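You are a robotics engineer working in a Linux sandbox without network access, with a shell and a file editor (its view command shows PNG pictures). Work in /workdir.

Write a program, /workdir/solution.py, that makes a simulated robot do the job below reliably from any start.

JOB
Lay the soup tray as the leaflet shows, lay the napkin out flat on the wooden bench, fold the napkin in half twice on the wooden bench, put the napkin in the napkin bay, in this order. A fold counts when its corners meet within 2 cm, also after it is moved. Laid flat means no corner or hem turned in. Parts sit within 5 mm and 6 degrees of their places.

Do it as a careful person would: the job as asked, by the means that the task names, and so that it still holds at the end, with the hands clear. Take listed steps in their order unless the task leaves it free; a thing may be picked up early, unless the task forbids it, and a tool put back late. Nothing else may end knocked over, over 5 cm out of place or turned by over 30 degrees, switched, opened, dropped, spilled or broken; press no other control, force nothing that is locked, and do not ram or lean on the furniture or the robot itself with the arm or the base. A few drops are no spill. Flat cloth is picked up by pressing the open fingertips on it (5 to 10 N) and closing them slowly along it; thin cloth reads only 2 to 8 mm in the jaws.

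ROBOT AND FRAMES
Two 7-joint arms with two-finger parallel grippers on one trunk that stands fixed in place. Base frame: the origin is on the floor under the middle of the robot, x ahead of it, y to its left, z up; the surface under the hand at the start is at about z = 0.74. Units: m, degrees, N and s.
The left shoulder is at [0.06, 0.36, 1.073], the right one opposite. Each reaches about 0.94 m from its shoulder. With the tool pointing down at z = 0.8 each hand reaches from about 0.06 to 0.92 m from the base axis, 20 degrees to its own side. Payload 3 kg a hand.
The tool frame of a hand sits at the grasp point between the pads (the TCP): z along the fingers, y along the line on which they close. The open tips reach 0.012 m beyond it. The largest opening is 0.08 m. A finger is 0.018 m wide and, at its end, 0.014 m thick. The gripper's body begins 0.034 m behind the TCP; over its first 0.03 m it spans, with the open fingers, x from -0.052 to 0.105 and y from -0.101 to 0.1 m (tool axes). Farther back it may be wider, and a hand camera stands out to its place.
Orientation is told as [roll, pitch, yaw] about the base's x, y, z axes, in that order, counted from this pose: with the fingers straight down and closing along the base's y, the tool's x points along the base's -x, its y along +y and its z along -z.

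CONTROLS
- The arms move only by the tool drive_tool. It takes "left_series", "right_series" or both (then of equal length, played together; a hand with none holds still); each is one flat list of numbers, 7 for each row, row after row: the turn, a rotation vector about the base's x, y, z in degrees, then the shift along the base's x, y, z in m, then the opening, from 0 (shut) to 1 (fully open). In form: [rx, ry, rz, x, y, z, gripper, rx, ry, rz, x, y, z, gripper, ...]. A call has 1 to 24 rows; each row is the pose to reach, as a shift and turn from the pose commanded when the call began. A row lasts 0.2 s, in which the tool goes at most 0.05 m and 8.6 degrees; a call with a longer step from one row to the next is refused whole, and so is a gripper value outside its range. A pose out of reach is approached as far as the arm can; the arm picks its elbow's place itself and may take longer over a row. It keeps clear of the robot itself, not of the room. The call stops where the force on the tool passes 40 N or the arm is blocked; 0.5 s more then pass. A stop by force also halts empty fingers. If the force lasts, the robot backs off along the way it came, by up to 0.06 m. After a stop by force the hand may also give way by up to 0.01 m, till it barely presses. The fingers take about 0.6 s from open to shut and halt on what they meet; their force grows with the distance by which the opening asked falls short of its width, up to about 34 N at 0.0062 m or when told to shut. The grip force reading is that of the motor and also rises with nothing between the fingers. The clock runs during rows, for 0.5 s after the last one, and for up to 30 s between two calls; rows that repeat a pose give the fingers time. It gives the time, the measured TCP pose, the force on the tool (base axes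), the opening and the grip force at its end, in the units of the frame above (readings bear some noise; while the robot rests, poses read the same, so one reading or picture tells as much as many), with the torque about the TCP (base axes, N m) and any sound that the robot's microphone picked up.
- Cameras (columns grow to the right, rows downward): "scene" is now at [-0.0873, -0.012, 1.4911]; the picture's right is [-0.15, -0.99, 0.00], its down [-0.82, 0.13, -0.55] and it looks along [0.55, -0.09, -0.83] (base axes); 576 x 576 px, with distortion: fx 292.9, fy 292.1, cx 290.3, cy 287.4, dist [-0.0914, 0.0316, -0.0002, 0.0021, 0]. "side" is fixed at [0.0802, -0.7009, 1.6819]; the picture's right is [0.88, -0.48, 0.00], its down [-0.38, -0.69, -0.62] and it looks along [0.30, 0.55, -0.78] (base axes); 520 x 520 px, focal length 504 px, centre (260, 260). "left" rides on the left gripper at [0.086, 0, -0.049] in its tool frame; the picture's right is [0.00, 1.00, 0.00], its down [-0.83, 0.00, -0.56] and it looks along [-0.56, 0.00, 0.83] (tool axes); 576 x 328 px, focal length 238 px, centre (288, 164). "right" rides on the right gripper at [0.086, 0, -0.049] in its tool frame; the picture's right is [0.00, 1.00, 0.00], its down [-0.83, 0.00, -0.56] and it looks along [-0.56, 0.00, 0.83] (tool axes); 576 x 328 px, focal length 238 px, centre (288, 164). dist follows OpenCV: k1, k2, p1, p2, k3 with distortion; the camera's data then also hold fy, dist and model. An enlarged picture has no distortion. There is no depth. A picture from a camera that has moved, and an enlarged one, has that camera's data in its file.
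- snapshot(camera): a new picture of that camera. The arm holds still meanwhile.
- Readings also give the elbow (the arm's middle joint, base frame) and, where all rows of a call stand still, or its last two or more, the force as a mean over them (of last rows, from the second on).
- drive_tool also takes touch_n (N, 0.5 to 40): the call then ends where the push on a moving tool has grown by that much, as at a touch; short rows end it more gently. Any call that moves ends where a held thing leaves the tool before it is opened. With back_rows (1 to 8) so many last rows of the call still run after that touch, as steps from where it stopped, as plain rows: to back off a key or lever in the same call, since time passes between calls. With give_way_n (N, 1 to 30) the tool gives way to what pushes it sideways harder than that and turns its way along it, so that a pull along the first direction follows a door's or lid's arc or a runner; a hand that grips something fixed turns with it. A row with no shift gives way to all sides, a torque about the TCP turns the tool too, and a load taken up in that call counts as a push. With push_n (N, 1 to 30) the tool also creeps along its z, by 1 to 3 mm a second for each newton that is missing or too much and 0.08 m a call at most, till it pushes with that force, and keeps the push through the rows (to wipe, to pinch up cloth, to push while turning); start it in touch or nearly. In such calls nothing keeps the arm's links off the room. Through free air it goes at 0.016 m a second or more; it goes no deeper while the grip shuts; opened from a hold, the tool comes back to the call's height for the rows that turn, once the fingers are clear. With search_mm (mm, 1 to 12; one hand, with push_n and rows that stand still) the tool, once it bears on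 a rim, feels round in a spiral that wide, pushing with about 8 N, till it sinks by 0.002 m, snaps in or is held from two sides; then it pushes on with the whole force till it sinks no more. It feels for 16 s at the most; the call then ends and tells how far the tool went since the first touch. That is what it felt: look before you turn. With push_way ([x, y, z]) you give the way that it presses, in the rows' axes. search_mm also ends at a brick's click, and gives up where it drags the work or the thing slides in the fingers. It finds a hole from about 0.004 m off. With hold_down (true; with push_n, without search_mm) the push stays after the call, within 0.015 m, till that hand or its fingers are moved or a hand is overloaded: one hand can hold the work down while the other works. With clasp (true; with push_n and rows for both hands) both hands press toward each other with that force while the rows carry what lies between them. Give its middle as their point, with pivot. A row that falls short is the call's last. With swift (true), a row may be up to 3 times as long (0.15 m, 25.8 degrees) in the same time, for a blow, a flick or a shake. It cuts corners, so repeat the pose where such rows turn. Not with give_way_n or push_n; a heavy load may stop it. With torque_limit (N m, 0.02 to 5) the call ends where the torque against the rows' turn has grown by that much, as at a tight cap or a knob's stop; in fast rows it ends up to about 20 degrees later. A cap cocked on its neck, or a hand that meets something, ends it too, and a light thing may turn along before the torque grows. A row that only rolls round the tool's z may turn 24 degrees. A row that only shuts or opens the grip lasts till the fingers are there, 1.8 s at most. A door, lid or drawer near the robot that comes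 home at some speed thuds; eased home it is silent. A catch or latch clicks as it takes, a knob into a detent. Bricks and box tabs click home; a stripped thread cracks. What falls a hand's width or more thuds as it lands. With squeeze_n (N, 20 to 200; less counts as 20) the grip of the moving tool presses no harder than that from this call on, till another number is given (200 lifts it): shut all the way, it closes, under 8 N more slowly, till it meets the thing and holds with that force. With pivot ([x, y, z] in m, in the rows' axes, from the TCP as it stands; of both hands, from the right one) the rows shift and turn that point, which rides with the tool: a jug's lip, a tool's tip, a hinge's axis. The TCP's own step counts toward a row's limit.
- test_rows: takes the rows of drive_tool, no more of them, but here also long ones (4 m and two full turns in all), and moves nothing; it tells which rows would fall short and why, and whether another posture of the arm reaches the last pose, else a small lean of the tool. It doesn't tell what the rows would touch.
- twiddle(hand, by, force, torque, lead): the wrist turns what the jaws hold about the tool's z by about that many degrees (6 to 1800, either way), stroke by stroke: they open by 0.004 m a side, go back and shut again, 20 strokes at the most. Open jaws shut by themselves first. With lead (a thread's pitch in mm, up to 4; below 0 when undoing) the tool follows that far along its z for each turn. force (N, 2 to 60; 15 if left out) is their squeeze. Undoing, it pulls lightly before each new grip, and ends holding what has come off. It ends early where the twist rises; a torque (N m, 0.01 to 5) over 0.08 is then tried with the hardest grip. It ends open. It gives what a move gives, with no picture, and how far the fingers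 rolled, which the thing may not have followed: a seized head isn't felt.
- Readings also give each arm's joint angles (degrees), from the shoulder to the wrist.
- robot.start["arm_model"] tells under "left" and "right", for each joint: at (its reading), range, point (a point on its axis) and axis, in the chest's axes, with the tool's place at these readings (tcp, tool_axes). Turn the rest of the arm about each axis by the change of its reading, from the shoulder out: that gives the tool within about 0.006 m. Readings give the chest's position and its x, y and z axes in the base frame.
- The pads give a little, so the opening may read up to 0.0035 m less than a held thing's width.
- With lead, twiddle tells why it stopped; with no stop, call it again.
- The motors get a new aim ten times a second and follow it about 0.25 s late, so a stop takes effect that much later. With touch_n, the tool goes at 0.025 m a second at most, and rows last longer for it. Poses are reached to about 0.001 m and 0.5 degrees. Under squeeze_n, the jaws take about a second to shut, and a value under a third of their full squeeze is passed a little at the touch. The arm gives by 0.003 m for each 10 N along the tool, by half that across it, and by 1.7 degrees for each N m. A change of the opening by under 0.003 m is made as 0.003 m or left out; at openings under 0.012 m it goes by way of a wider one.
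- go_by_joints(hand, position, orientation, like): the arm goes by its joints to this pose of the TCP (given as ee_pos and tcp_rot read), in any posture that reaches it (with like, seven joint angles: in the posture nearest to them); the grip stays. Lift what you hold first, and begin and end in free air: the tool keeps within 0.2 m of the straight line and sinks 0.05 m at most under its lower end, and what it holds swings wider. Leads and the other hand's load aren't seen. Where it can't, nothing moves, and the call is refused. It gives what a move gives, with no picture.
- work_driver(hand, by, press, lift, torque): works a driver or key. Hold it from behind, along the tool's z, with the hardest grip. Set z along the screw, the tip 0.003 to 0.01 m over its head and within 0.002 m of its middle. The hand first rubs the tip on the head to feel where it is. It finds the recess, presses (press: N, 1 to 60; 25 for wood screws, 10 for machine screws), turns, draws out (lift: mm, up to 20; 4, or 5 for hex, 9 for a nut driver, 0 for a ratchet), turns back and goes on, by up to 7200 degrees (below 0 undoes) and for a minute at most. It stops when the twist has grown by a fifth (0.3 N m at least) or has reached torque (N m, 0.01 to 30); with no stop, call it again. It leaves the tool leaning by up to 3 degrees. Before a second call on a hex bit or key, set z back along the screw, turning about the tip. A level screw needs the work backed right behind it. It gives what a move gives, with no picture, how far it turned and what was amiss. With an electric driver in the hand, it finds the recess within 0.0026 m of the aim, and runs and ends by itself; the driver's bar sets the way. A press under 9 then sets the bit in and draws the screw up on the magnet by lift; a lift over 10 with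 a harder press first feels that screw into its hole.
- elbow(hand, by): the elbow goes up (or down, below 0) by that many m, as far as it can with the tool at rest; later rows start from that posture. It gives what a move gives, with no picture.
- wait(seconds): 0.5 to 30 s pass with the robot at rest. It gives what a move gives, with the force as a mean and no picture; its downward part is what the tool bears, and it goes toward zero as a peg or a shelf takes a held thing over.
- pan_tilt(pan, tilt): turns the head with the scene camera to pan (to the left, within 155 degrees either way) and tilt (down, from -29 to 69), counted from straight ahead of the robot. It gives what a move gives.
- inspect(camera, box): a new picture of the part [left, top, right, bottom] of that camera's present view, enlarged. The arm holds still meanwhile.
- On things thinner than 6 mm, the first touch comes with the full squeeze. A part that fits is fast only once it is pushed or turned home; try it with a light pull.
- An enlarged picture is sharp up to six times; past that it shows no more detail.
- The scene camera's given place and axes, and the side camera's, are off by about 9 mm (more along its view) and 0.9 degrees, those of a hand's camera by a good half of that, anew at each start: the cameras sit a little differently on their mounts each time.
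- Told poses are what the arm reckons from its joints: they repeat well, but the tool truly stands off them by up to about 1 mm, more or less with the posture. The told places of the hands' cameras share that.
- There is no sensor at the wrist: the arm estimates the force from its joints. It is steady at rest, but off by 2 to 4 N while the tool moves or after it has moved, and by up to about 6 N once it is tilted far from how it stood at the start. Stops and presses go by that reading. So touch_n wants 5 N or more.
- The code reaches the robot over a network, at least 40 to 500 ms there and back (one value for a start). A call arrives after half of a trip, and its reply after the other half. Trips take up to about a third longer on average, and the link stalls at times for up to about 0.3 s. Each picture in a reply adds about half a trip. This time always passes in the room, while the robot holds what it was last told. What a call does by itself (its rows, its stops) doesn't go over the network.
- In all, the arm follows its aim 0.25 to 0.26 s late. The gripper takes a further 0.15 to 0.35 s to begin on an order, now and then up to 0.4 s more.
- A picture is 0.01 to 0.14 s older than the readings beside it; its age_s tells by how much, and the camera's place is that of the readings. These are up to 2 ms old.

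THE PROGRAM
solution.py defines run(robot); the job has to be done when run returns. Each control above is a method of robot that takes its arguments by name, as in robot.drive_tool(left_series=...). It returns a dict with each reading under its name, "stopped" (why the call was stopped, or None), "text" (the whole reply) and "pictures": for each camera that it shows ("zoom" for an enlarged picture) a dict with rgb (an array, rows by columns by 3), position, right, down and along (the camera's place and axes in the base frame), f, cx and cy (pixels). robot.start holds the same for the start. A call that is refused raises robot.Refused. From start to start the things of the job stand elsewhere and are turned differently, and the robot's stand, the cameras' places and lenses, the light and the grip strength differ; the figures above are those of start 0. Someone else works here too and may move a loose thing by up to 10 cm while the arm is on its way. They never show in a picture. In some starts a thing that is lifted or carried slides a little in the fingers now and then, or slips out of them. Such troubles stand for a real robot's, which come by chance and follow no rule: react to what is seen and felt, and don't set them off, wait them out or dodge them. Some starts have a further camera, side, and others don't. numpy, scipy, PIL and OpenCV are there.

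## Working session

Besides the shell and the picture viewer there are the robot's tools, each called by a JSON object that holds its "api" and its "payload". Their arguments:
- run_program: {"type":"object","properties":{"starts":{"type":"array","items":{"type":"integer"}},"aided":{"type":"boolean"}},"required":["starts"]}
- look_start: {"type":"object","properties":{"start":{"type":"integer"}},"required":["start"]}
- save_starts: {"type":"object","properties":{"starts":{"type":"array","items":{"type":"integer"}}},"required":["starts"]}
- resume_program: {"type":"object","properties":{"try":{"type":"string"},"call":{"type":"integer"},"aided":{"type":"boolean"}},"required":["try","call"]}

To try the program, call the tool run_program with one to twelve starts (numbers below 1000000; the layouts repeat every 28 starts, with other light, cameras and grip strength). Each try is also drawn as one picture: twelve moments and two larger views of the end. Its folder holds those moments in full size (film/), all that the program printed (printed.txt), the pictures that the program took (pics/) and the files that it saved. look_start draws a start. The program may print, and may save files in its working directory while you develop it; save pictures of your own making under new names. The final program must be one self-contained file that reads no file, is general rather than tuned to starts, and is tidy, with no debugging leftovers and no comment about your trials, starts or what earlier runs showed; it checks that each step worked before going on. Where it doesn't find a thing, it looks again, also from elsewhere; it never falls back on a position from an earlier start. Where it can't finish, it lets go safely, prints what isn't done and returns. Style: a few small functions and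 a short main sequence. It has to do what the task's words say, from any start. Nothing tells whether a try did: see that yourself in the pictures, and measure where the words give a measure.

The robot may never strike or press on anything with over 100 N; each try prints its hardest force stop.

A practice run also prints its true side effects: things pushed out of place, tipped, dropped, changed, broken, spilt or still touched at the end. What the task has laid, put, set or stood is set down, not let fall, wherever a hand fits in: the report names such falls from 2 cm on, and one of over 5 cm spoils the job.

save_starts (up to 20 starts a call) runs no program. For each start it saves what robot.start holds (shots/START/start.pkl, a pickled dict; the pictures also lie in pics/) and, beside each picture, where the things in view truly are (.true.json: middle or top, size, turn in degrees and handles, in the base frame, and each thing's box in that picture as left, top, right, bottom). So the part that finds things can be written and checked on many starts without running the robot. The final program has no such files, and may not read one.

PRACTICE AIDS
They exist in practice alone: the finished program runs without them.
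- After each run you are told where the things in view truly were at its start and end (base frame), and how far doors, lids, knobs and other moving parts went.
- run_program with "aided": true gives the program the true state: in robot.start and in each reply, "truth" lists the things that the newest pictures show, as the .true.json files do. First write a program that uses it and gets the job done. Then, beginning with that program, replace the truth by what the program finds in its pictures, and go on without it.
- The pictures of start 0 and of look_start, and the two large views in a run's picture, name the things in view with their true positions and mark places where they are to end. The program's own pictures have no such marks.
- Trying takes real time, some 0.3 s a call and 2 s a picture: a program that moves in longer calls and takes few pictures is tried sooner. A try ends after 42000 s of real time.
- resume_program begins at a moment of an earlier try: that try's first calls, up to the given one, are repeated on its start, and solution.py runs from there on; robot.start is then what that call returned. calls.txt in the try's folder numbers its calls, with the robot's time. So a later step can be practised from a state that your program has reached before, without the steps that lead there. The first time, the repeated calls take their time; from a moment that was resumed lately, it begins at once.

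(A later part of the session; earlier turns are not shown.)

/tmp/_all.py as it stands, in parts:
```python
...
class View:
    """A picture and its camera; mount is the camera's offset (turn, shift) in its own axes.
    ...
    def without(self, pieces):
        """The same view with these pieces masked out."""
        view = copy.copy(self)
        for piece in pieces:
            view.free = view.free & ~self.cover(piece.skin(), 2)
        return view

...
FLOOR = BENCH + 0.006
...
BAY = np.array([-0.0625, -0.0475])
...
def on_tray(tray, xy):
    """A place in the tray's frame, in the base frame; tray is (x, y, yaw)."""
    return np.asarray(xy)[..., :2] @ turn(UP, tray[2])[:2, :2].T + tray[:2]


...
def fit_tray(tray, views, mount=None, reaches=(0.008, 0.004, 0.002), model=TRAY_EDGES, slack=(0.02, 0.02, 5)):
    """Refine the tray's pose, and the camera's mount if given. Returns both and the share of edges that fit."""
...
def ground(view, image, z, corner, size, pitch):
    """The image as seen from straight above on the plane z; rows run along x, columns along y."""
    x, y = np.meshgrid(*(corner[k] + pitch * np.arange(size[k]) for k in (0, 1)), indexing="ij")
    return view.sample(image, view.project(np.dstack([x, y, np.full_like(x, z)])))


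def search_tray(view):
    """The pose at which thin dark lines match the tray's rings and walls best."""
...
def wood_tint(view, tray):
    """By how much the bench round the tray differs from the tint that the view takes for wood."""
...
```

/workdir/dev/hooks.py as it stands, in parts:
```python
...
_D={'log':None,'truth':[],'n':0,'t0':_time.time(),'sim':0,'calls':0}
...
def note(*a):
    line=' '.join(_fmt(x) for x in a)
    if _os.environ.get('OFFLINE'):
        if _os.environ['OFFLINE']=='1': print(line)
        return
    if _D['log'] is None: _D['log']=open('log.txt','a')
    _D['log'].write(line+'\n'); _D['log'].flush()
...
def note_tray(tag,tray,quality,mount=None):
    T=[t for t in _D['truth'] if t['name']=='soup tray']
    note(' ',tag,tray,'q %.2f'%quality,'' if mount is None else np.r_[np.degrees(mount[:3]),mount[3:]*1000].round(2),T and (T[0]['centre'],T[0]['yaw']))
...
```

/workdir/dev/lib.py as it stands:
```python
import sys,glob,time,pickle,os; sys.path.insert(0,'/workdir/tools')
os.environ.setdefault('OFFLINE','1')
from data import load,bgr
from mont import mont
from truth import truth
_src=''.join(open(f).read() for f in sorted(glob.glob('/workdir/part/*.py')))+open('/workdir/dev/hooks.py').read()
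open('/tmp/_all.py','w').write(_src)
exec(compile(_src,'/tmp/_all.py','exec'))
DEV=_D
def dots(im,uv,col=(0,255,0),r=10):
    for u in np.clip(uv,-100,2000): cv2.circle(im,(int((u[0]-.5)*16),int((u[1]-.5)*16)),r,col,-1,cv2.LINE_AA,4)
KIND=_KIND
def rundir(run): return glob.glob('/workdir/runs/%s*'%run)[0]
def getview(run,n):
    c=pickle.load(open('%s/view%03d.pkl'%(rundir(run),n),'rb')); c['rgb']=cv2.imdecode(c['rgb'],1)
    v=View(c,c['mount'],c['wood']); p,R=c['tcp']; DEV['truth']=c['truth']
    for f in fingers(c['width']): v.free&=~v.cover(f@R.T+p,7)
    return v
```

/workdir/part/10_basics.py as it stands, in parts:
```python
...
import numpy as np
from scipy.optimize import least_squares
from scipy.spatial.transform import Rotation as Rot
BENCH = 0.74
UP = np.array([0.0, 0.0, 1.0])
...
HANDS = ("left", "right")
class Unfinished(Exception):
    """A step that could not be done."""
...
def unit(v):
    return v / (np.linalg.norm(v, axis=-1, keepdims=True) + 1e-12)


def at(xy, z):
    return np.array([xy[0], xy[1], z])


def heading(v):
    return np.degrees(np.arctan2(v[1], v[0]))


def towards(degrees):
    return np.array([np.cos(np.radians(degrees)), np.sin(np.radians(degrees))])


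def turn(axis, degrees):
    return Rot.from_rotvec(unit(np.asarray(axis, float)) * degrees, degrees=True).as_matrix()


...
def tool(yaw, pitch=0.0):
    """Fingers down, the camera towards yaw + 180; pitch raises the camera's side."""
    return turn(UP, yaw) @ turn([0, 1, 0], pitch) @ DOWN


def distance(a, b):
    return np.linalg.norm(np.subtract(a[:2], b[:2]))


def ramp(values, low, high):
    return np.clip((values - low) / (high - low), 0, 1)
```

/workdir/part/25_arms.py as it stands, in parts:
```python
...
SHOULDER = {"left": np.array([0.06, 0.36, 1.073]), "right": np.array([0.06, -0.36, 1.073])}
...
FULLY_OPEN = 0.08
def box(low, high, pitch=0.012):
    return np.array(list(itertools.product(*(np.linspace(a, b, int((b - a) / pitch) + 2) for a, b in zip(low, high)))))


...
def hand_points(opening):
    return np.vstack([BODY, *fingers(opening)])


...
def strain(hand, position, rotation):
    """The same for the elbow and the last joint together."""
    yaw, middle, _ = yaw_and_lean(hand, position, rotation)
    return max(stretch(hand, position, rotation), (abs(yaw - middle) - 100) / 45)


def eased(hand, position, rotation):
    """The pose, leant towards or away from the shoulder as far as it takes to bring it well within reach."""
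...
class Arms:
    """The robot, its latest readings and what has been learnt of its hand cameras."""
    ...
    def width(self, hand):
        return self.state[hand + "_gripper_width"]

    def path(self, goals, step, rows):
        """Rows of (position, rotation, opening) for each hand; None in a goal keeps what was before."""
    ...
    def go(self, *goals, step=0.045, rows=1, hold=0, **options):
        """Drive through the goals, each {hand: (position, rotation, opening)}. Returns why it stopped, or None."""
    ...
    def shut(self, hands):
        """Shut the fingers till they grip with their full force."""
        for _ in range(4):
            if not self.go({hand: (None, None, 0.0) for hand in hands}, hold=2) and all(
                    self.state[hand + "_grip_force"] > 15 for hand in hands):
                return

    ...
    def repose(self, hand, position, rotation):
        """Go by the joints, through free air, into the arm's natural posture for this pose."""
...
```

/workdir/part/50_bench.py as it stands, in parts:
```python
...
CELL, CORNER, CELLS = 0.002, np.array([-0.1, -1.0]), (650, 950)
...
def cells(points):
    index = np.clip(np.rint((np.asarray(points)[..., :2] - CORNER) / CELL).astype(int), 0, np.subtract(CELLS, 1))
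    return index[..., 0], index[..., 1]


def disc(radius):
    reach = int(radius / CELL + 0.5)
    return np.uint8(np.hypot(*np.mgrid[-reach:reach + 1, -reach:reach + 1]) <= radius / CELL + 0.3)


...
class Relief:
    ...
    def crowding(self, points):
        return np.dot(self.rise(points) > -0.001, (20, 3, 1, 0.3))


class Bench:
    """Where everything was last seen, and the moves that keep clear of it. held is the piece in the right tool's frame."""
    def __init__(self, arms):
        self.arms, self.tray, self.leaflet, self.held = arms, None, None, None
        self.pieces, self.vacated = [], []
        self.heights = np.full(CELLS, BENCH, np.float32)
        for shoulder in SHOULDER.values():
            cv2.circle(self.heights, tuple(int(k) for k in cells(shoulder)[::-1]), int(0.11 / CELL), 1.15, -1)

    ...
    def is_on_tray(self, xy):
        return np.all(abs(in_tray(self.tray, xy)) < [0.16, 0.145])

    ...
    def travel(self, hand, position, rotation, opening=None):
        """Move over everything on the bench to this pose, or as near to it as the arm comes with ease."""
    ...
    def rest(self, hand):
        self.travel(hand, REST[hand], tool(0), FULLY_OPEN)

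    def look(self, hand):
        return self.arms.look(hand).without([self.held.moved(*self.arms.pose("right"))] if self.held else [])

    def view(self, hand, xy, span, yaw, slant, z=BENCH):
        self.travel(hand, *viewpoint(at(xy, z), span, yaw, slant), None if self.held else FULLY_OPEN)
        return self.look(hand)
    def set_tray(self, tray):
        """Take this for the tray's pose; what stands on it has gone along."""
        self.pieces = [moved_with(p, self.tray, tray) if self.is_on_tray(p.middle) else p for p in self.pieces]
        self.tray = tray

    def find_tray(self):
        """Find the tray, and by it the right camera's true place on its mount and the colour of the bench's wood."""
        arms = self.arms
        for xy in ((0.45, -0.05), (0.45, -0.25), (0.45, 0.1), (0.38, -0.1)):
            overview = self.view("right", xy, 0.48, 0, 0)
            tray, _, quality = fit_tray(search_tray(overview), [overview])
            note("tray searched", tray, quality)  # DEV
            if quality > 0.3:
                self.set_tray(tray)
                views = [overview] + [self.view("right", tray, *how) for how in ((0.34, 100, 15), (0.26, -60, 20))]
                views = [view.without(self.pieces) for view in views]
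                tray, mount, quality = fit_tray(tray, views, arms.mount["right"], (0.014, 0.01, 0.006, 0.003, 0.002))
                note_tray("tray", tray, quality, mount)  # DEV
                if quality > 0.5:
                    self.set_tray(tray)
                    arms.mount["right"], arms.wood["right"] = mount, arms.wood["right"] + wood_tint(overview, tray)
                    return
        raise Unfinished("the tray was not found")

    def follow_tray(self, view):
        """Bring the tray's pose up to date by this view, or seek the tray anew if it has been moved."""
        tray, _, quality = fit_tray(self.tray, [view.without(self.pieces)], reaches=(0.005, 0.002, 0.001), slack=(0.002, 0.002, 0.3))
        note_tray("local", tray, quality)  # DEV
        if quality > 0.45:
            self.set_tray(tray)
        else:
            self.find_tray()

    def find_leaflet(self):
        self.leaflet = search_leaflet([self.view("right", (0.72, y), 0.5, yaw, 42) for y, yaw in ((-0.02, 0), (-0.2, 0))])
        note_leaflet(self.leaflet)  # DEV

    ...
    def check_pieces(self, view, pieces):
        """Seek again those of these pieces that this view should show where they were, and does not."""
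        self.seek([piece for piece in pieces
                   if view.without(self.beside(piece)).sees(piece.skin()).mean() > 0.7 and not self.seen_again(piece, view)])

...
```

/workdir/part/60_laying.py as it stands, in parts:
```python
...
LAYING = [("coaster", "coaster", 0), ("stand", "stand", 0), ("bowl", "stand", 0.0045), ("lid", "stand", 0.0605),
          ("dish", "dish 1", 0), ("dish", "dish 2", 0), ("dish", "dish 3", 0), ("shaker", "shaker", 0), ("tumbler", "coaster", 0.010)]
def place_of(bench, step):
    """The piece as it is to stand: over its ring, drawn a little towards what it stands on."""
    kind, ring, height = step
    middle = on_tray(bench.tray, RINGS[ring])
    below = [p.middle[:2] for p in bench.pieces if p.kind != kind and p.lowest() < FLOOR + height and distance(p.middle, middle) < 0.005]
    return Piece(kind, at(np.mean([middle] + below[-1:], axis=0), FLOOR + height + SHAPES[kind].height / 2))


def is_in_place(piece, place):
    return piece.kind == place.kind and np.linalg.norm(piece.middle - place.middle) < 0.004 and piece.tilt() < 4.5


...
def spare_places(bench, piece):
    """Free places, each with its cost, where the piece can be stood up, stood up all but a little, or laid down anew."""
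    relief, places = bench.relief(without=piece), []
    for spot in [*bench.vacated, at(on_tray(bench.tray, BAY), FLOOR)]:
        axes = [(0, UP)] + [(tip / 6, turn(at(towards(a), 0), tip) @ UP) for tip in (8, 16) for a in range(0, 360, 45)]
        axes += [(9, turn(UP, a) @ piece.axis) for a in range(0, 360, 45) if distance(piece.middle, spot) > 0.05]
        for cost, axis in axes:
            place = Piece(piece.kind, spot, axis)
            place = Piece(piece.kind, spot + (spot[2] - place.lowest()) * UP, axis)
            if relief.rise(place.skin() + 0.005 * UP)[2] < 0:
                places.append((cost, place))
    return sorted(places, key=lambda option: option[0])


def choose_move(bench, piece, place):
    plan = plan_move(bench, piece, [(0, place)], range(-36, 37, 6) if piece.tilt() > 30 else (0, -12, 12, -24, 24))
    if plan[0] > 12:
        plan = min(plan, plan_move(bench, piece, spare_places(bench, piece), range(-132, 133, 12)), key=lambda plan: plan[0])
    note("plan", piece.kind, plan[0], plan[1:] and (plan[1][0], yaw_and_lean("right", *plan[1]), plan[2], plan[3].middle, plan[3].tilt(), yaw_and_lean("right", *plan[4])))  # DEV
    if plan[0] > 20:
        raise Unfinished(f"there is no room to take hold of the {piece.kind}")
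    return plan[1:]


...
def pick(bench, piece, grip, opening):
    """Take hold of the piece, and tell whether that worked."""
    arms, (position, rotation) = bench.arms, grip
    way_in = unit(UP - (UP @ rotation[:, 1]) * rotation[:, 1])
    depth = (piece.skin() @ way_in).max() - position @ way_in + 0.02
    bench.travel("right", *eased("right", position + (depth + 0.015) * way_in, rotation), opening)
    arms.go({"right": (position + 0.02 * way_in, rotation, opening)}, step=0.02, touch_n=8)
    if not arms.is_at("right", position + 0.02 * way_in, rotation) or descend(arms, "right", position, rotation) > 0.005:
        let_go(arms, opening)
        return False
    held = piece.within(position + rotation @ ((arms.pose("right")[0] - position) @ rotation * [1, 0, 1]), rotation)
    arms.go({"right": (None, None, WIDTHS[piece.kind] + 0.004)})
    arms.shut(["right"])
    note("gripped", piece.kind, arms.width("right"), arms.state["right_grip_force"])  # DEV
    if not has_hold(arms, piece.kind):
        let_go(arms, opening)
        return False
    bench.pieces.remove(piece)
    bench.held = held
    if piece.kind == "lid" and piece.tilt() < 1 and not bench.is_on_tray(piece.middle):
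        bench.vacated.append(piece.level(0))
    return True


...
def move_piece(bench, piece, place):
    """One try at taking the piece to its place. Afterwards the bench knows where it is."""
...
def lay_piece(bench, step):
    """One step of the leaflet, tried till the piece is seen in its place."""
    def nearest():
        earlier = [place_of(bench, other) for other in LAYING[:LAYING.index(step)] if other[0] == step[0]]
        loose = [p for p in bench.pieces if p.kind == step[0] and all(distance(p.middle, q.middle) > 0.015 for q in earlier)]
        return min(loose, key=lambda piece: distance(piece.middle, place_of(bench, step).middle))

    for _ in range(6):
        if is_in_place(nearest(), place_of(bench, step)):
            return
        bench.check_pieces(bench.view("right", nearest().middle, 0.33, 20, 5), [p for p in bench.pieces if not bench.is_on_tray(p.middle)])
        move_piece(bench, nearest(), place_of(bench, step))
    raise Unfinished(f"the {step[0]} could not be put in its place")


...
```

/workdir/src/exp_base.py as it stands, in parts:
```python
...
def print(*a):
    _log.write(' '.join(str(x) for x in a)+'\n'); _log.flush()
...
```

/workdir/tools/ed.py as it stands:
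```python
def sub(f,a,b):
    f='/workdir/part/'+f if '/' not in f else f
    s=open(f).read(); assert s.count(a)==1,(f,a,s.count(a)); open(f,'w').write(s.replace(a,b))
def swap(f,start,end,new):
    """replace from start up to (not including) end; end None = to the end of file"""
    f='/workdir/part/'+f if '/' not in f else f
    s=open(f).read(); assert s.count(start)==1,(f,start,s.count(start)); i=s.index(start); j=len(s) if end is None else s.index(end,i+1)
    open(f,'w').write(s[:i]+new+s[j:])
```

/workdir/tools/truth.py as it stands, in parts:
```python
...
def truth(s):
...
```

View /workdir/view/a.png

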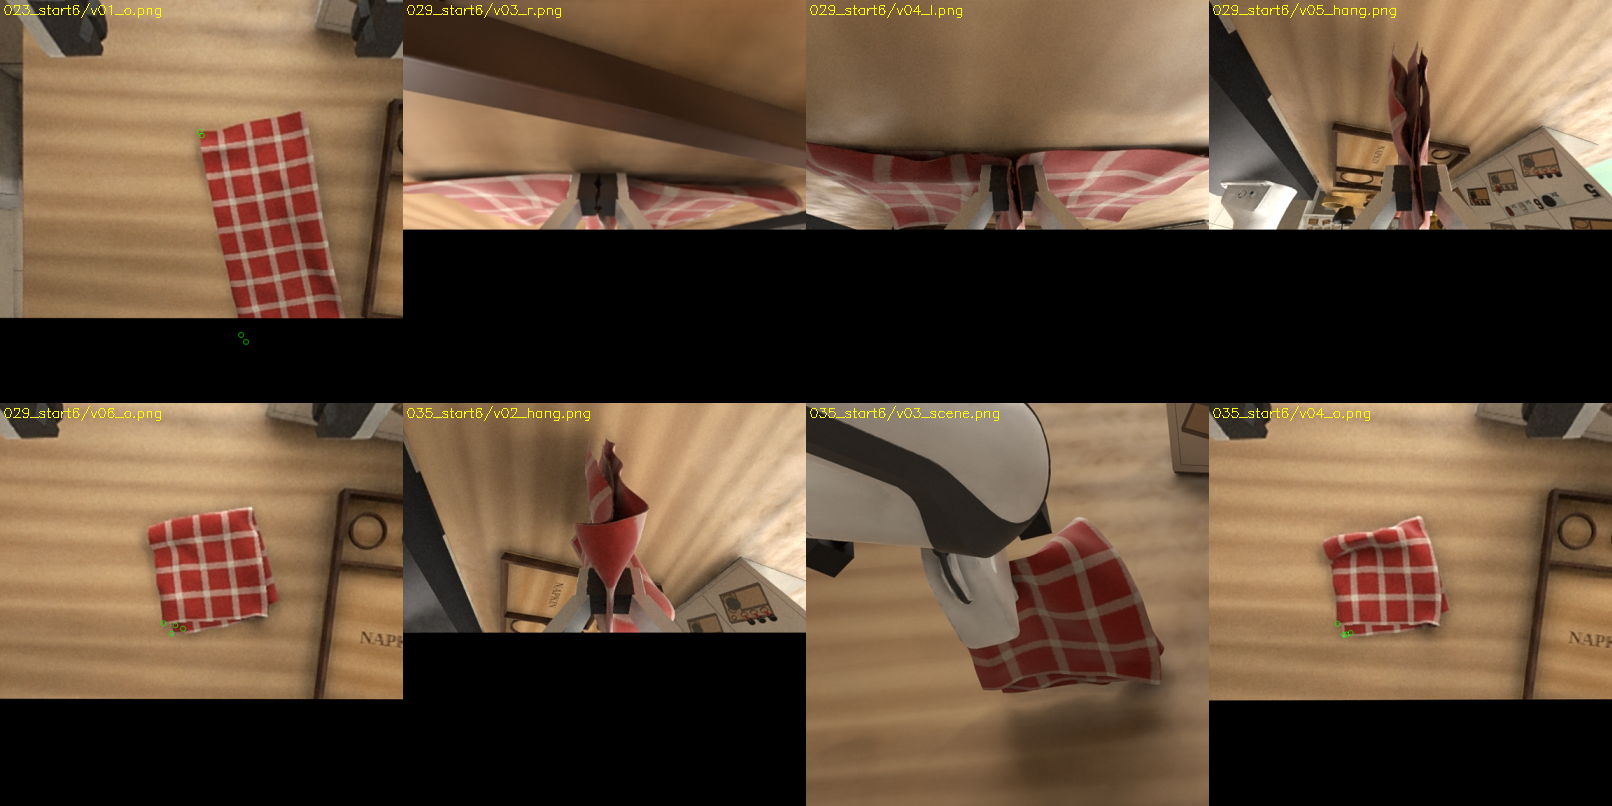

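```bash
cd /workdir && cat tools/ed.py && python - <<'E'
import sys; sys.path.insert(0,'/workdir/tools')
from ed import sub,swap
# both cameras are calibrated on the tray
swap('50_bench.py','    def find_tray(self):','    def follow_tray(self, view):','''    def find_tray(self, hand):
        """Find the tray, and by it this camera's true place on its mount and the colour of the bench's wood."""
        arms, side = self.arms, 1 if hand == "right" else -1
        for xy in ((0.45, -0.05), (0.45, -0.25), (0.45, 0.1), (0.38, -0.1)):
            overview = self.view(hand, xy, 0.48, 0, 0)
            tray, _, quality = fit_tray(search_tray(overview), [overview])
            note("tray searched", tray, quality)  # DEV
            if quality > 0.3:
                self.set_tray(tray)
                yaw = heading(at(tray, 0) - SHOULDER[hand])
                views = [overview] + [self.view(hand, tray, span, yaw + side * a, slant) for span, a, slant in ((0.34, 60, 15), (0.26, -90, 20))]
                views = [view.without(self.pieces) for view in views]
                tray, mount, quality = fit_tray(tray, views, arms.mount[hand], (0.014, 0.01, 0.006, 0.003, 0.002))
                note_tray("tray", tray, quality, mount)  # DEV
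                if quality > 0.5:
                    self.set_tray(tray)
                    arms.mount[hand], arms.wood[hand] = mount, arms.wood[hand] + wood_tint(overview, tray)
                    return
        raise Unfinished("the tray was not found")

    def find_edges(self):
        """Where the bench's wood ends in front and on the left."""
        corner, step = np.array([0.1, self.tray[1] + 0.2]), np.repeat([-1.0, 1.0], 15)
        view = self.view("left", corner + (0.34, 0.2), 0.45, 0, 0)
        wood = ground(view, np.float32((np.linalg.norm(view.tint, axis=2) < 0.12) & (view.light > -1)), BENCH, corner, (250, 320), CELL)
        self.front = corner[0] + CELL * (np.correlate(wood[:, :120].mean(1), step).argmax() + 15)
        self.left = corner[1] + CELL * (np.correlate(wood[120:].mean(0), step).argmin() + 15)
        note("edges", self.front, self.left)  # DEV

''')
sub('50_bench.py','''        else:
            self.find_tray()''','''        else:
            self.find_tray("right")''')
sub('50_bench.py','''        self.arms, self.tray, self.leaflet, self.held = arms, None, None, None
''','''        self.arms, self.tray, self.leaflet, self.held, self.front, self.left = arms, None, None, None, None, None
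''')
sub('25_arms.py','''    def look(self, hand):
        """A picture by this hand's camera, with its own fingers masked out."""
        reply = self.robot.snapshot(camera=hand)
        view = View(reply["pictures"][hand], self.mount[hand], self.wood[hand])
''','''    def look(self, hand, part=None):
        """A picture by this hand's camera, or an enlarged part of one, with its own fingers masked out."""
        reply = self.robot.snapshot(camera=hand) if part is None else self.robot.inspect(camera=hand, box=part)
        view = View(reply["pictures"][hand if part is None else "zoom"], self.mount[hand], self.wood[hand])
''')
sub('60_laying.py','''    for _ in range(6):
        if is_in_place(nearest(), place_of(bench, step)):
            return
        bench.check_pieces(bench.view("right", nearest().middle, 0.33, 20, 5), [p for p in bench.pieces if not bench.is_on_tray(p.middle)])
        move_piece(bench, nearest(), place_of(bench, step))
    raise Unfinished(f"the {step[0]} could not be put in its place")
''','''    for tries in itertools.count():
        if is_in_place(nearest(), place_of(bench, step)):
            return
        if tries == 10:
            raise Unfinished(f"the {step[0]} could not be put in its place")
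        bench.check_pieces(bench.view("right", nearest().middle, 0.33, 20, 5), [p for p in bench.pieces if not bench.is_on_tray(p.middle)])
        move_piece(bench, nearest(), place_of(bench, step))
''')
sub('60_laying.py','axes += [(9, turn(UP, a)','axes += [(13, turn(UP, a)')
sub('60_laying.py','if plan[0] > 20:','if plan[0] > 24:')
E
cat > part/70_napkin.py <<'E'


# ---------------------------------------------------------------- seeing the napkin

SIDE, PIXEL = 0.30, 0.001


class Sheet:
    """The napkin as seen from straight above. Its outline runs anticlockwise, in steps of 4 mm."""

    def __init__(self, view, middle, z):
        self.view, self.corner = view, np.asarray(middle[:2]) - 0.4
        tint, free = (ground(view, image, z, self.corner, (800, 800), PIXEL) for image in (view.tint, view.free))
        self.white = ramp(tint[..., 0], 0.8, 0.2).astype(np.float32)
        red = cv2.morphologyEx(np.uint8((tint[..., 0] > 0.5) & (tint[..., 1] < 0.1)) & free, cv2.MORPH_OPEN, np.ones((4, 4)))
        cloth = red | (tint[..., 1] < -0.11) & cv2.dilate(red, disc(0.014)) & free
        cloth = cv2.morphologyEx(cloth, cv2.MORPH_CLOSE, disc(0.014))
        rim = max(cv2.findContours(cloth, cv2.RETR_EXTERNAL, cv2.CHAIN_APPROX_NONE)[0], key=cv2.contourArea, default=np.zeros((1, 1, 2), int))
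        self.mask = cv2.fillPoly(np.zeros_like(cloth), [rim], 1)
        self.share = self.mask.sum() * (PIXEL / SIDE) ** 2
        self.whole = not (cv2.dilate(self.mask, disc(0.008)) > free).any()
        rim = gaussian_filter1d(self.corner + PIXEL * rim[::-1, 0, ::-1], 2.5, axis=0, mode="wrap")
        run = np.r_[0, np.cumsum(np.linalg.norm(np.diff(rim, axis=0), axis=1))]
        self.outline = np.array([np.interp(np.arange(0, run[-1] + 1e-6, 0.004), run, rim[:, k]) for k in (0, 1)]).T
        self.inward = unit(np.roll(self.outline, -2, 0) - np.roll(self.outline, 2, 0))[:, ::-1] * [-1, 1]
        self.middle = (self.outline.min(0) + self.outline.max(0)) / 2

    def sample(self, image, xy):
        return map_coordinates(image, np.moveaxis((xy - self.corner) / PIXEL, -1, 0), order=1)

    def hems(self):
        """How much each place of the outline is a hem: red at first, with a white line running along behind."""
        depths = np.arange(0.008, 0.043, 0.002)
        inward = unit(gaussian_filter1d(self.inward, 2, axis=0, mode="wrap"))
        across = self.sample(self.white * self.mask, self.outline[:, None] + depths[:, None] * inward[:, None])
        across = uniform_filter1d(across, 10, axis=0, mode="wrap")
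        return ramp(across[:, depths > 0.024].max(1) - across[:, depths < 0.021].max(1), 0.2, 0.5)

    def corners(self, line):
        """The corners of the quadrangle that fits the outline, anticlockwise; the first side runs about along line."""
        slope = -cv2.minAreaRect(np.float32(self.outline * [1000, -1000]))[2]
        slope += 90 * round((line - slope) / 90)
        lines = []
        for a in slope + np.arange(0, 360, 90):
            along, depth = (self.outline @ np.array([towards(a), towards(a + 90)]).T).T
            along, depth = ramp(along, along.min(), along.max()), ramp(depth, depth.min(), depth.max())
            side = self.outline[(abs(along - 0.5) < 0.36) & (depth < 0.4)]
            dx, dy, x, y = cv2.fitLine(np.float32(side * 1000), cv2.DIST_HUBER, 2, 0.01, 0.01)[:, 0]
            lines.append(np.cross([x / 1000, y / 1000, 1], [dx, dy, 0]))
        crossings = np.cross(np.roll(lines, 1, axis=0), lines)
        return crossings[:, :2] / crossings[:, 2:]


def look_at_napkin(bench, xy, span=0.42):
    """The napkin as the left camera shows it from above, sought from this place on."""
    for place in (xy, (0.75, bench.left - 0.2), (0.45, bench.left - 0.22), bench.tray, (0.8, bench.left - 0.25)):
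        for _ in range(3):
            slant = np.clip((place[0] - 0.55) * 120, 0, 30)
            bench.arms.go({"right": ()}) if False else None
            view = bench.view("left", np.add(place[:2], (0.1 * span, 0)), span, 0, slant)
            sheet = Sheet(view.without(bench.pieces), place, FLOOR if bench.is_on_tray(place) else BENCH + 0.001)
            note_sheet(sheet)  # DEV
            if sheet.share < 0.06:
                break
            if sheet.whole and distance(sheet.middle, place) < 0.12:
                return sheet
            place, span = sheet.middle, span + 0.03
        else:
            return sheet
    raise Unfinished("the napkin was not found")
E
cat > part/80_folding.py <<'E'


# ---------------------------------------------------------------- handling the napkin

LOW, LEAN = BENCH + 0.023, 15
STANDBY = (np.array([0.38, -0.18, 1.03]), tool(60))


def pair(middle, line, half):
    """Both hands just over the bench, on a line from right to left, leaning apart and closing across the line."""
    return {hand: (at(middle + side * (half - 0.0056) * towards(line), LOW), tool(line + 90 + 90 * side, -LEAN))
            for hand, side in zip(HANDS, (1, -1))}


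def shifted(poses, xy, z, opening=None):
    """The poses moved by this much, and leant as far as reach asks where they are well above the bench."""
    moved = {hand: (position + at(xy, z), rotation) for hand, (position, rotation) in poses.items()}
    return {hand: (*(eased(hand, *pose) if z > 0.1 else pose), opening) for hand, pose in moved.items()}


def effort(relief, poses, opening=0.04):
    """The cost of these poses, by reach and by room; from about 20 on they cannot be taken."""
    strains = np.array([strain(hand, *pose) for hand, pose in poses.items()])
    crowded = sum(relief.crowding(hand_points(opening) @ rotation.T + position) for position, rotation in poses.values())
    return crowded + (2 * strains ** 2 + 40 * np.maximum(strains - 0.9, 0)).sum()


def is_free(bench, relief, points, margin=0.01):
    """Whether all these places are on the bare bench."""
    points = np.asarray(points)
    on_bench = (points[:, 0] > bench.front + margin) & (points[:, 1] < bench.left - margin)
    return on_bench.all() and relief.grown[(-1, *cells(points))].max() < BENCH + 0.005


def patch(middle, line, width, depth):
    """Places all over a rectangle that is so wide along line."""
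    return on_tray([*middle, line], box((-width / 2, -depth / 2, 0), (width / 2, depth / 2, 0), 0.03))


def is_holding(arms, hands):
    return all(arms.width(hand) > 0.0006 for hand in hands)


def hover(bench, poses, opening):
    """Bring the hands over these poses, one after the other and each in its natural posture, and then down to them."""
    arms, apart = bench.arms, 0.05 * unit(np.subtract(*(p for p, _ in poses.values()))) if len(poses) == 2 else 0 * UP
    for (hand, (position, rotation)), side in zip(poses.items(), (1, -1)):
        above = eased(hand, position + 0.15 * UP + side * apart, rotation)
        bench.travel(hand, *above, opening)
        arms.repose(hand, *above)
    return not arms.go(shifted(poses, (0, 0), 0.04), shifted(poses, (0, 0), 0.0), hold=1)


def pinch(bench, poses, opening):
    """Press the open fingertips on the cloth and close them slowly along it. Tells whether every hand holds it."""
    arms = bench.arms
    if not hover(bench, poses, opening):
        return False
    arms.go({hand: () for hand in poses}, {hand: (None, None, 0.008) for hand in poses}, rows=6, push_n=6)
    return grip_cloth(arms, poses)


def grip_cloth(arms, hands):
    arms.go({hand: (arms.pose(hand)[0] + 0.001 * UP, None, 0.0) for hand in hands}, hold=2)
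    if not all(arms.state[hand + "_grip_force"] > 15 for hand in hands):
        arms.shut(hands)
    return is_holding(arms, hands)


def lift(arms, poses, height):
    arms.go(shifted(poses, (0, 0), 0.05), shifted(poses, (0, 0), height), step=0.035)


def drape(arms, poses, way, length):
    """Lower the hanging cloth on a slope that ends at these poses, so that it comes to lie behind the hands.

    Tells whether they still held it at the end.
    """
    back = -towards(way)
    arms.go(shifted(poses, (length + 0.02) * back, length + 0.012), hold=2)
    note_cloth(arms, "hang")  # DEV
    shares = np.linspace(1, 0, 5)[1:]
    arms.go(*(shifted(poses, (s * (length - 0.015) + 0.02) * back, s * (length - 0.025) + 0.005) for s in shares),
            shifted(poses, (0, 0), -0.001), hold=1)
    note_cloth(arms, "laid")  # DEV
    return is_holding(arms, poses)


def release(bench, hands, opening=0.03, shift=(0, 0)):
    """Open the fingers, draw them up, and take the right hand out of the way."""
    arms = bench.arms
    poses = {hand: arms.pose(hand) for hand in hands}
    arms.go(shifted(poses, shift, 0.002, opening), rows=3)
    arms.go({hand: (position + 0.07 * UP + 0.02 * rotation[:, 0] * (len(poses) > 1), rotation) for hand, (position, rotation) in poses.items()}, rows=3)
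    if "right" in hands:
        bench.travel("right", *STANDBY)


def swing_pair(arms, start, end, half, height):
    """Carry the cloth between both hands from one (middle, line) to another, keeping their spacing."""
    count = int(abs(end[1] - start[1]) / 15) + 2
    arms.go(*(shifted(pair(start[0] + s * (end[0] - start[0]), start[1] + s * (end[1] - start[1]), half), (0, 0), height)
              for s in np.linspace(0, 1, count)[1:]), step=0.04)


def lay_by_two(bench, grip, opening, middle, line, way, length):
    """Pinch the cloth at grip (middle, line, half spacing), lift it, and lay it out with the hands ending at middle."""
    arms, poses = bench.arms, pair(*grip)
    done = pinch(bench, poses, opening)
    note_cloth(arms, "pinched")  # DEV
    if done:
        lift(arms, poses, length + 0.03)
        swing_pair(arms, grip[:2], (middle - (length + 0.02) * towards(way), line), grip[2], length + 0.03)
        done = drape(arms, pair(middle, line, grip[2]), way, length)
    release(bench, HANDS)
    return done


# ---------------------------------------------------------------- spreading the napkin

def plan_square(bench):
    """The middle of the place where the napkin is spread, and the line along its near side."""
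    def cost(place):
        middle, line = place
        if not is_free(bench, relief, patch(middle, line, SIDE + 0.02, SIDE + 0.02), 0.015):
            return np.inf
        ahead = towards(line - 90)
        return sum(weight * effort(relief, pair(middle + d * ahead, line, 0.13)) for weight, d in ((1, -0.13), (1, 0), (0.3, 0.13)))

    relief = bench.relief()
    places = itertools.product(bench.front + np.arange(0.18, 0.33, 0.02), bench.left - np.arange(0.18, 0.4, 0.02), range(66, 97, 6))
    return min(((np.array([x, y]), line) for x, y, line in places), key=cost)


def is_flat(sheet):
    sides = np.linalg.norm(np.diff(sheet.corners(90)[[0, 1, 2, 3, 0]], axis=0), axis=1) if sheet.share > 0.9 else [0]
    gaps = np.linalg.norm(sheet.corners(90)[:, None] - sheet.outline, axis=2).min(1) if sheet.share > 0.9 else [1]
    note("flat?", sheet.share, np.array(sides), np.array(gaps), sheet.hems().mean())  # DEV
    return sheet.share > 0.93 and min(sides) > 0.94 * SIDE and max(gaps) < 0.014 and sheet.hems().mean() > 0.7


def choose_grip(bench, sheet):
    """Two places for the hands: far apart on one hem if possible, else at the two ends of the cloth.

    Returns the grip, the length of the hem (0 if none) and the side of the grip's line, +90 or -90, on which the cloth lies.
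    """
    relief, outline, count = bench.relief(), sheet.outline, len(sheet.outline)
    first, steps = (index.ravel() for index in np.mgrid[0:count:2, 36:count // 2 + 1:2])
    chords = np.linalg.norm(outline[(first + steps) % count] - outline[first], axis=1)
    sums = np.cumsum(np.tile(sheet.hems(), 2))
    straight = (0.004 * steps < 1.025 * chords) & (chords < 1.04 * SIDE)
    hem = straight * ramp((sums[first + steps] - sums[first]) / steps, 0.4, 0.9)
    for k in np.argsort(-chords * (1 + 3 * hem + 0.5 * straight * (sheet.share > 0.7)))[:1500]:
        edge = hem[k] > 0.3 or (straight[k] and sheet.share > 0.7)
        ends = (first[k] + np.array([4, steps[k] - 4] if edge else [0, steps[k]])) % count
        a, b = outline[ends]
        a, b = (a, b) + (0.02 * unit(b - a)[::-1] * [-1, 1] if edge else 0.015 * unit(b - a) * [[1], [-1]])
        line, half = (heading(b - a) + 20) % 180 - 20, distance(a, b) / 2
        if 0 < line < 140 and half > 0.066 and sheet.sample(sheet.mask, np.array([a, b])).all() and is_free(bench, relief, [a, b], 0.02):
            if effort(relief, pair((a + b) / 2, line, half)) < 8:
                return ((a + b) / 2, line, half), chords[k] * edge, 90 * np.sign(towards(line) @ (b - a))
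    return None, 0, 0


def lay_by_one(bench, sheet, square):
    """Pinch the cloth near its edge with the left hand and draw it out along the square's diagonal."""
    arms, relief, way = bench.arms, bench.relief(), square[1] - 35
    inside = sheet.outline + 0.02 * sheet.inward
    grips = [{"left": (at(xy, LOW + 0.006 * bench.is_on_tray(xy)), tool(yaw, pitch))} for xy in inside[::8]
             for yaw in (-120, -60, 0) for pitch in (0, -15, 15)
             if sheet.sample(sheet.mask, xy + 0.012 * towards(np.arange(0, 360, 60)).T).all() and xy[0] > bench.front + 0.02 and xy[1] < bench.left - 0.02]
    if not grips:
        raise Unfinished("the napkin lies where it cannot be pinched")
    poses = min(grips, key=lambda poses: effort(relief, poses) - 10 * distance(poses["left"][0], sheet.middle))
    if pinch(bench, poses, 0.04):
        arms.go(shifted(poses, (0, 0), 0.1), shifted(poses, 0.3 * (square[0] - poses["left"][0][:2]), 0.4))
        drape(arms, {"left": (at(square[0] + 0.18 * towards(way), LOW + 0.005), tool(way - 90))}, way, 0.38)
    release(bench, ["left"], 0.05)


def spread(bench, square, near):
    """Lay the napkin out again and again, each time by a longer stretch of hem, till it lies flat."""
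    middle, line = square
    for _ in range(14):
        sheet = look_at_napkin(bench, near)
        if is_flat(sheet):
            return sheet
        grip, hem, side = choose_grip(bench, sheet)
        note("grip", grip, hem, side)  # DEV
        if grip is None:
            lay_by_one(bench, sheet, square)
        else:
            way = line - side if hem > 0.9 * SIDE else line - 90
            lay_by_two(bench, grip, 0.03 if hem else 0.05, middle + 0.135 * towards(way), line, way, 0.29 if hem else 0.26)
        near = middle
    raise Unfinished("the napkin could not be laid flat")


# ---------------------------------------------------------------- folding the napkin

def second_grip(spine, line, width):
    """The grip across the middle of a strip whose spine lies there along line."""
    return spine + (width / 2 - 0.002) * towards(line + 90), line + 90, width / 2 - 0.002


def plan_strip(bench):
    """The middle of the spine of the once folded napkin, and the line along it."""
    def cost(place):
        spine, line = place
        if not is_free(bench, relief, patch(spine + 0.075 * towards(line + 90), line, SIDE + 0.02, SIDE / 2 + 0.03), 0.015):
            return np.inf
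        second = pair(*second_grip(spine, line, SIDE / 2))
        laid = {hand: pose[:2] for hand, pose in shifted(second, 0.07 * towards(line), 0).items()}
        return effort(relief, pair(spine, line, 0.125)) + effort(relief, second, FULLY_OPEN) + effort(relief, laid) + abs(line - 12) / 30

    relief = bench.relief()
    places = itertools.product(bench.front + np.arange(0.18, 0.3, 0.02), bench.left - np.arange(0.24, 0.46, 0.02), range(0, 25, 6))
    return min(((np.array([x, y]), line) for x, y, line in places), key=cost)


def fold_once(bench, sheet, strip):
    """Pinch up the flat napkin along its middle line, so that both halves hang evenly, and lay it down as a strip."""
    corners = sheet.corners(80)
    right, left = (corners[0] + corners[3]) / 2, (corners[1] + corners[2]) / 2
    grip = (right + left) / 2, heading(left - right), distance(left, right) / 2 - 0.024
    note("fold 1", grip, effort(bench.relief(), pair(*grip)))  # DEV
    if not lay_by_two(bench, grip, 0.038, strip[0] + 0.012 * towards(strip[1] + 90), strip[1], strip[1] - 90, 0.14):
        return None
    return look_at_napkin(bench, strip[0] + 0.075 * towards(strip[1] + 90), 0.36)


def fold_again(bench, sheet, line):
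    """The same across the strip, with the fingers wide open so that they gather both layers."""
    corners = sheet.corners(line)
    spine, edge = corners[:2].mean(0), corners[2:].mean(0)
    grip = second_grip(spine, heading(edge - spine) - 90, distance(edge, spine))
    way = grip[1] - 90
    note("fold 2", grip, effort(bench.relief(), pair(*grip), FULLY_OPEN))  # DEV
    if not lay_by_two(bench, grip, 0.076, grip[0] + 0.07 * towards(way), grip[1], way, 0.125):
        return None
    return look_at_napkin(bench, grip[0], 0.26)


def scoop(bench, edge, way):
    """Take all layers at the spine: one finger presses on the cloth and stays, the other sweeps in from beside it."""
    def pose(opening):
        tip = min(np.arcsin(0.002 / (opening + 0.014)), np.radians(4))
        position = at(edge + (opening / 2 + 0.012 * np.sin(tip) - 0.056) * towards(way), LOW + (opening / 2 + 0.014) * np.sin(tip))
        return position, turn(at(towards(way + 90), 0), np.degrees(-tip)) @ tool(way - 90), opening

    arms = bench.arms
    if not hover(bench, {"left": pose(0.068)[:2]}, 0.068):
        return False
    arms.go({"left": ()}, rows=7, push_n=15)
    sunk = arms.pose("left")[0] - pose(0.068)[0]
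    arms.go(*({"left": (p + sunk, r, opening)} for p, r, opening in map(pose, np.linspace(0.061, 0.012, 8))), rows=2, push_n=15)
    return grip_cloth(arms, ["left"])


def put_in_bay(bench, sheet, line):
    """Carry the folded napkin by its spine and lay it into the bay."""
    def laid(way):
        return {"left": (at(bay + 0.045 * towards(way) + 0.03 * towards(way + 90), LOW + 0.006), tool(way - 90))}

    arms, relief, bay = bench.arms, bench.relief(), on_tray(bench.tray, BAY)
    corners = sheet.corners(line + 90)
    line = heading(corners[1] - corners[0]) - 90
    way = min(bench.tray[2] + np.arange(0, 360, 90), key=lambda way: effort(relief, laid(way)))
    note("to bay", way, [(a, effort(relief, laid(a))) for a in bench.tray[2] + np.arange(0, 360, 90)])  # DEV
    bench.rest("right")
    held = scoop(bench, corners[1] - 0.045 * towards(line + 90), line)
    note_cloth(arms, "scooped")  # DEV
    if held:
        here = {"left": (arms.pose("left")[0], tool(line - 90))}
        arms.go(shifted(here, -0.05 * towards(line), 0.065), shifted(here, -0.08 * towards(line), 0.145),
                shifted(here, -0.08 * towards(line), 0.3), shifted(laid(way), -0.13 * towards(way), 0.29), step=0.03)
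        drape(arms, laid(way), way, 0.115)
    release(bench, ["left"], 0.04, 0.012 * towards(way))
    return look_at_napkin(bench, bay, 0.26) if held else None
E
python - <<'E'
import sys; sys.path.insert(0,'/workdir/tools')
from ed import sub,swap
sub('10_basics.py','from scipy.optimize','from scipy.ndimage import gaussian_filter1d, map_coordinates, uniform_filter1d\nfrom scipy.optimize')
sub('70_napkin.py','''            bench.arms.go({"right": ()}) if False else None\n''','')
E
cat >> dev/hooks.py <<'E'
def _nap():
    T=[t for t in _D['truth'] if t['name']=='napkin']
    if not T: return 'napkin unseen'
    K=np.array(T[0]['own_corners']); _D['K']=K
    d=[int(round(1000*np.linalg.norm(K[i]-K[j]))) for i,j in ((0,1),(1,2),(2,3),(3,0),(0,2),(1,3))]
    return 'NAP open %.2f top %.3f d %s K %s'%(T[0]['lies_open'],T[0]['top_z'],d,(K*1000).round().astype(int).tolist())
def note_sheet(sheet):
    note(' sheet v%d share %.3f whole %d'%(_D['n'],sheet.share,sheet.whole),sheet.middle,_nap())
def note_cloth(arms,tag):
    if not _D.get('watch'): return note(' ',tag,[arms.width(h) for h in HANDS])
    r=arms.robot.snapshot(camera='scene'); _D['truth']=r.get('truth') or []
    note(' ',tag,[arms.width(h) for h in HANDS],_nap())
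E
cat > dev/cloth_run.py <<'E'
def setup(robot):
    _D['watch']=True
    bench=Bench(Arms(robot))
    bench.rest("right"); bench.find_tray("left"); bench.find_edges(); bench.rest("left")
    bench.find_tray("right"); bench.find_leaflet(); bench.travel("right",*STANDBY)
    for step in LAYING: bench.pieces.append(place_of(bench,step))
    _pickle.dump(dict(tray=bench.tray,leaflet=bench.leaflet,front=bench.front,left=bench.left,mount=bench.arms.mount,wood=bench.arms.wood),open('bench.pkl','wb'))
    return bench
def run(robot):
    bench=setup(robot)
    square,strip=plan_square(bench),plan_strip(bench); note('plans',square,strip)
    try:
        sheet=spread(bench,square,(0.78,bench.left-0.2))
        sheet=fold_once(bench,sheet,strip)
        sheet=sheet and fold_again(bench,sheet,strip[1])
        sheet=sheet and put_in_bay(bench,sheet,strip[1])
    except Unfinished as trouble: note('UNFINISHED',trouble)
E
cat > dev/plan2.py <<'E'
exec(open('/workdir/dev/lib.py').read())
def true_bench(s):
    T={t['name']:t for t in truth(s)}
    b=Bench(None); tr,lf,be=T['soup tray'],T['tray leaflet'],T['wooden bench']
    b.tray=np.r_[tr['centre'][:2],tr['yaw']]; b.leaflet=np.r_[lf['centre'][:2]-.0965*towards(lf['yaw']+90),lf['yaw']+90]
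    b.front=be['top'][0]-.39; b.left=be['top'][1]+.68
    for step in LAYING: b.pieces.append(place_of(b,step))
    return b
if __name__=='__main__':
  for s in map(int,sys.argv[1:]):
    b=true_bench(s); t=time.time(); r=b.relief()
    (m,l),(sp,ls)=plan_square(b),plan_strip(b)
    bay=on_tray(b.tray,BAY)
    print(s,'sq',m,l,['%.1f'%effort(r,pair(m+d*towards(l-90),l,.13)) for d in (-.13,0,.13)],'strip',sp,ls,'%.1f %.1f'%(effort(r,pair(sp,ls,.125)),effort(r,pair(*second_grip(sp,ls,.15)),.08)),
      'bay',[(int(w),round(effort(r,{"left": (at(bay + 0.045 * towards(w) + 0.03 * towards(w + 90), LOW + 0.006), tool(w - 90))}),1)) for w in (b.tray[2]+np.arange(0,360,90)+180)%360-180],'%.1fs'%(time.time()-t))
E
python dev/plan2.py $(seq 0 27) | sed 's/np.float64//g'
```

```text
def sub(f,a,b):
    f='/workdir/part/'+f if '/' not in f else f
    s=open(f).read(); assert s.count(a)==1,(f,a,s.count(a)); open(f,'w').write(s.replace(a,b))
def swap(f,start,end,new):
    """replace from start up to (not including) end; end None = to the end of file"""
    f='/workdir/part/'+f if '/' not in f else f
    s=open(f).read(); assert s.count(start)==1,(f,start,s.count(start)); i=s.index(start); j=len(s) if end is None else s.index(end,i+1)
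    open(f,'w').write(s[:i]+new+s[j:])
0 sq [0.46 0.36] 72 ['0.0', '0.0', '0.0'] strip [0.46 0.18] 12 0.1 0.0 bay [(179, (62.6)), (-91, (0.3)), (-1, (0.3)), (89, (24.3))] 1.9s
1 sq [0.48 0.26] 72 ['0.0', '0.0', '0.0'] strip [0.52 0.1 ] 12 0.0 0.0 bay [(-178, (56.8)), (-88, (0.3)), (2, (0.3)), (92, (24.3))] 1.5s
2 sq [0.51 0.32] 72 ['0.0', '0.0', '0.0'] strip [0.51 0.2 ] 18 0.3 0.0 bay [(-90, (24.3)), (0, (0.3)), (90, (0.3)), (-180, (53.6))] 1.0s
3 sq [0.53 0.33] 84 ['0.0', '0.0', '1.2'] strip [0.49 0.21] 6 0.3 0.0 bay [(-87, (24.3)), (3, (0.3)), (93, (0.3)), (-177, (57.5))] 1.0s
4 sq [0.46 0.36] 72 ['0.0', '0.0', '0.0'] strip [0.46 0.2 ] 12 0.1 0.0 bay [(-90, (24.3)), (0, (0.3)), (90, (0.3)), (-180, (52.9))] 1.5s
5 sq [0.44 0.4 ] 90 ['0.4', '0.0', '2.0'] strip [0.44 0.22] 6 0.6 0.0 bay [(-95, (24.3)), (-5, (0.3)), (85, (0.3)), (175, (58.7))] 0.7s
6 sq [0.46 0.36] 72 ['0.0', '0.0', '0.0'] strip [0.46 0.2 ] 12 0.1 0.0 bay [(-97, (24.3)), (-7, (0.3)), (83, (0.3)), (173, (65.6))] 1.2s
7 sq [0.48 0.26] 72 ['0.0', '0.0', '0.0'] strip [0.46 0.1 ] 12 0.0 0.0 bay [(174, (60.7)), (-96, (0.8)), (-6, (0.3)), (84, (24.3))] 1.1s
8 sq [0.51 0.31] 72 ['0.0', '0.0', '0.0'] strip [0.55 0.11] 12 0.0 0.0 bay [(-167, (50.3)), (-77, (0.3)), (13, (0.3)), (103, (24.3))] 1.1s
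9 sq [0.46 0.31] 72 ['0.0', '0.0', '0.0'] strip [0.46 0.17] 12 0.1 0.0 bay [(-97, (24.3)), (-7, (0.3)), (83, (0.3)), (173, (60.3))] 1.0s
10 sq [0.48 0.36] 78 ['0.0', '0.0', '0.4'] strip [0.46 0.22] 12 0.2 0.3 bay [(-79, (24.3)), (11, (0.3)), (101, (0.3)), (-169, (43.6))] 1.0s
11 sq [0.46 0.46] 84 ['0.0', '0.6', '27.4'] strip [0.44 0.36] 0 2.0 1.6 bay [(-75, (24.3)), (15, (0.3)), (105, (0.4)), (-165, (50.2))] 0.8s
12 sq [0.46 0.36] 72 ['0.0', '0.0', '0.0'] strip [0.46 0.18] 12 0.1 0.0 bay [(5, (24.3)), (95, (0.4)), (-175, (18.9)), (-85, (24.3))] 1.1s
13 sq [0.46 0.38] 90 ['0.3', '0.0', '1.9'] strip [0.44 0.26] 6 0.8 0.0 bay [(87, (24.3)), (177, (39.9)), (-93, (0.3)), (-3, (24.3))] 0.8s
14 sq [0.51 0.31] 72 ['0.0', '0.0', '0.0'] strip [0.51 0.11] 12 0.0 0.0 bay [(-99, (24.3)), (-9, (0.3)), (81, (0.3)), (171, (65.4))] 1.2s
15 sq [0.46 0.36] 72 ['0.0', '0.0', '0.0'] strip [0.44 0.24] 0 0.8 0.0 bay [(-180, (63.3)), (-90, (0.3)), (0, (0.3)), (90, (24.3))] 0.9s
16 sq [0.53 0.37] 66 ['0.0', '0.0', '0.1'] strip [0.51 0.19] 12 0.1 0.0 bay [(-89, (24.3)), (1, (0.3)), (91, (0.3)), (-179, (58.5))] 1.3s
17 sq [0.56 0.34] 66 ['0.0', '0.0', '0.5'] strip [0.46 0.24] 12 0.2 0.0 bay [(-96, (24.3)), (-6, (0.3)), (84, (0.3)), (174, (64.9))] 0.8s
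18 sq [0.46 0.36] 72 ['0.0', '0.0', '0.0'] strip [0.44 0.24] 6 0.4 0.0 bay [(-179, (65.7)), (-89, (0.3)), (1, (0.3)), (91, (24.3))] 0.9s
19 sq [0.51 0.26] 72 ['0.0', '0.0', '0.0'] strip [0.51 0.1 ] 12 0.0 0.0 bay [(-96, (24.3)), (-6, (0.3)), (84, (0.3)), (174, (61.4))] 1.1s
20 sq [0.46 0.36] 72 ['0.0', '0.0', '0.0'] strip [0.46 0.18] 12 0.1 0.0 bay [(-90, (24.3)), (0, (0.3)), (90, (0.3)), (-180, (50.6))] 1.2s
21 sq [0.54 0.36] 72 ['0.0', '0.0', '0.6'] strip [0.46 0.24] 12 0.2 0.0 bay [(100, (24.3)), (-170, (24.9)), (-80, (0.3)), (10, (24.3))] 1.0s
22 sq [0.51 0.36] 72 ['0.0', '0.0', '0.1'] strip [0.49 0.2 ] 6 0.3 0.0 bay [(107, (24.4)), (-163, (18.5)), (-73, (0.8)), (17, (24.3))] 1.3s
23 sq [0.51 0.31] 72 ['0.0', '0.0', '0.0'] strip [0.51 0.15] 12 0.1 0.0 bay [(105, (24.4)), (-165, (17.7)), (-75, (14.0)), (15, (24.4))] 1.3s
24 sq [0.52 0.26] 78 ['0.0', '0.0', '0.0'] strip [0.46 0.14] 12 0.0 0.0 bay [(-82, (24.3)), (8, (0.3)), (98, (0.4)), (-172, (42.9))] 0.9s
25 sq [0.53 0.33] 84 ['0.0', '0.0', '1.2'] strip [0.49 0.21] 6 0.3 0.0 bay [(95, (24.3)), (-175, (31.5)), (-85, (1.1)), (5, (24.3))] 0.9s
26 sq [0.5  0.34] 78 ['0.0', '0.0', '0.1'] strip [0.46 0.24] 12 0.2 0.0 bay [(-83, (24.3)), (7, (0.3)), (97, (0.3)), (-173, (48.5))] 0.9s
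27 sq [0.46 0.31] 72 ['0.0', '0.0', '0.0'] strip [0.46 0.13] 12 0.0 0.0 bay [(-89, (24.3)), (1, (0.3)), (91, (0.3)), (-179, (47.5))] 1.3s
```

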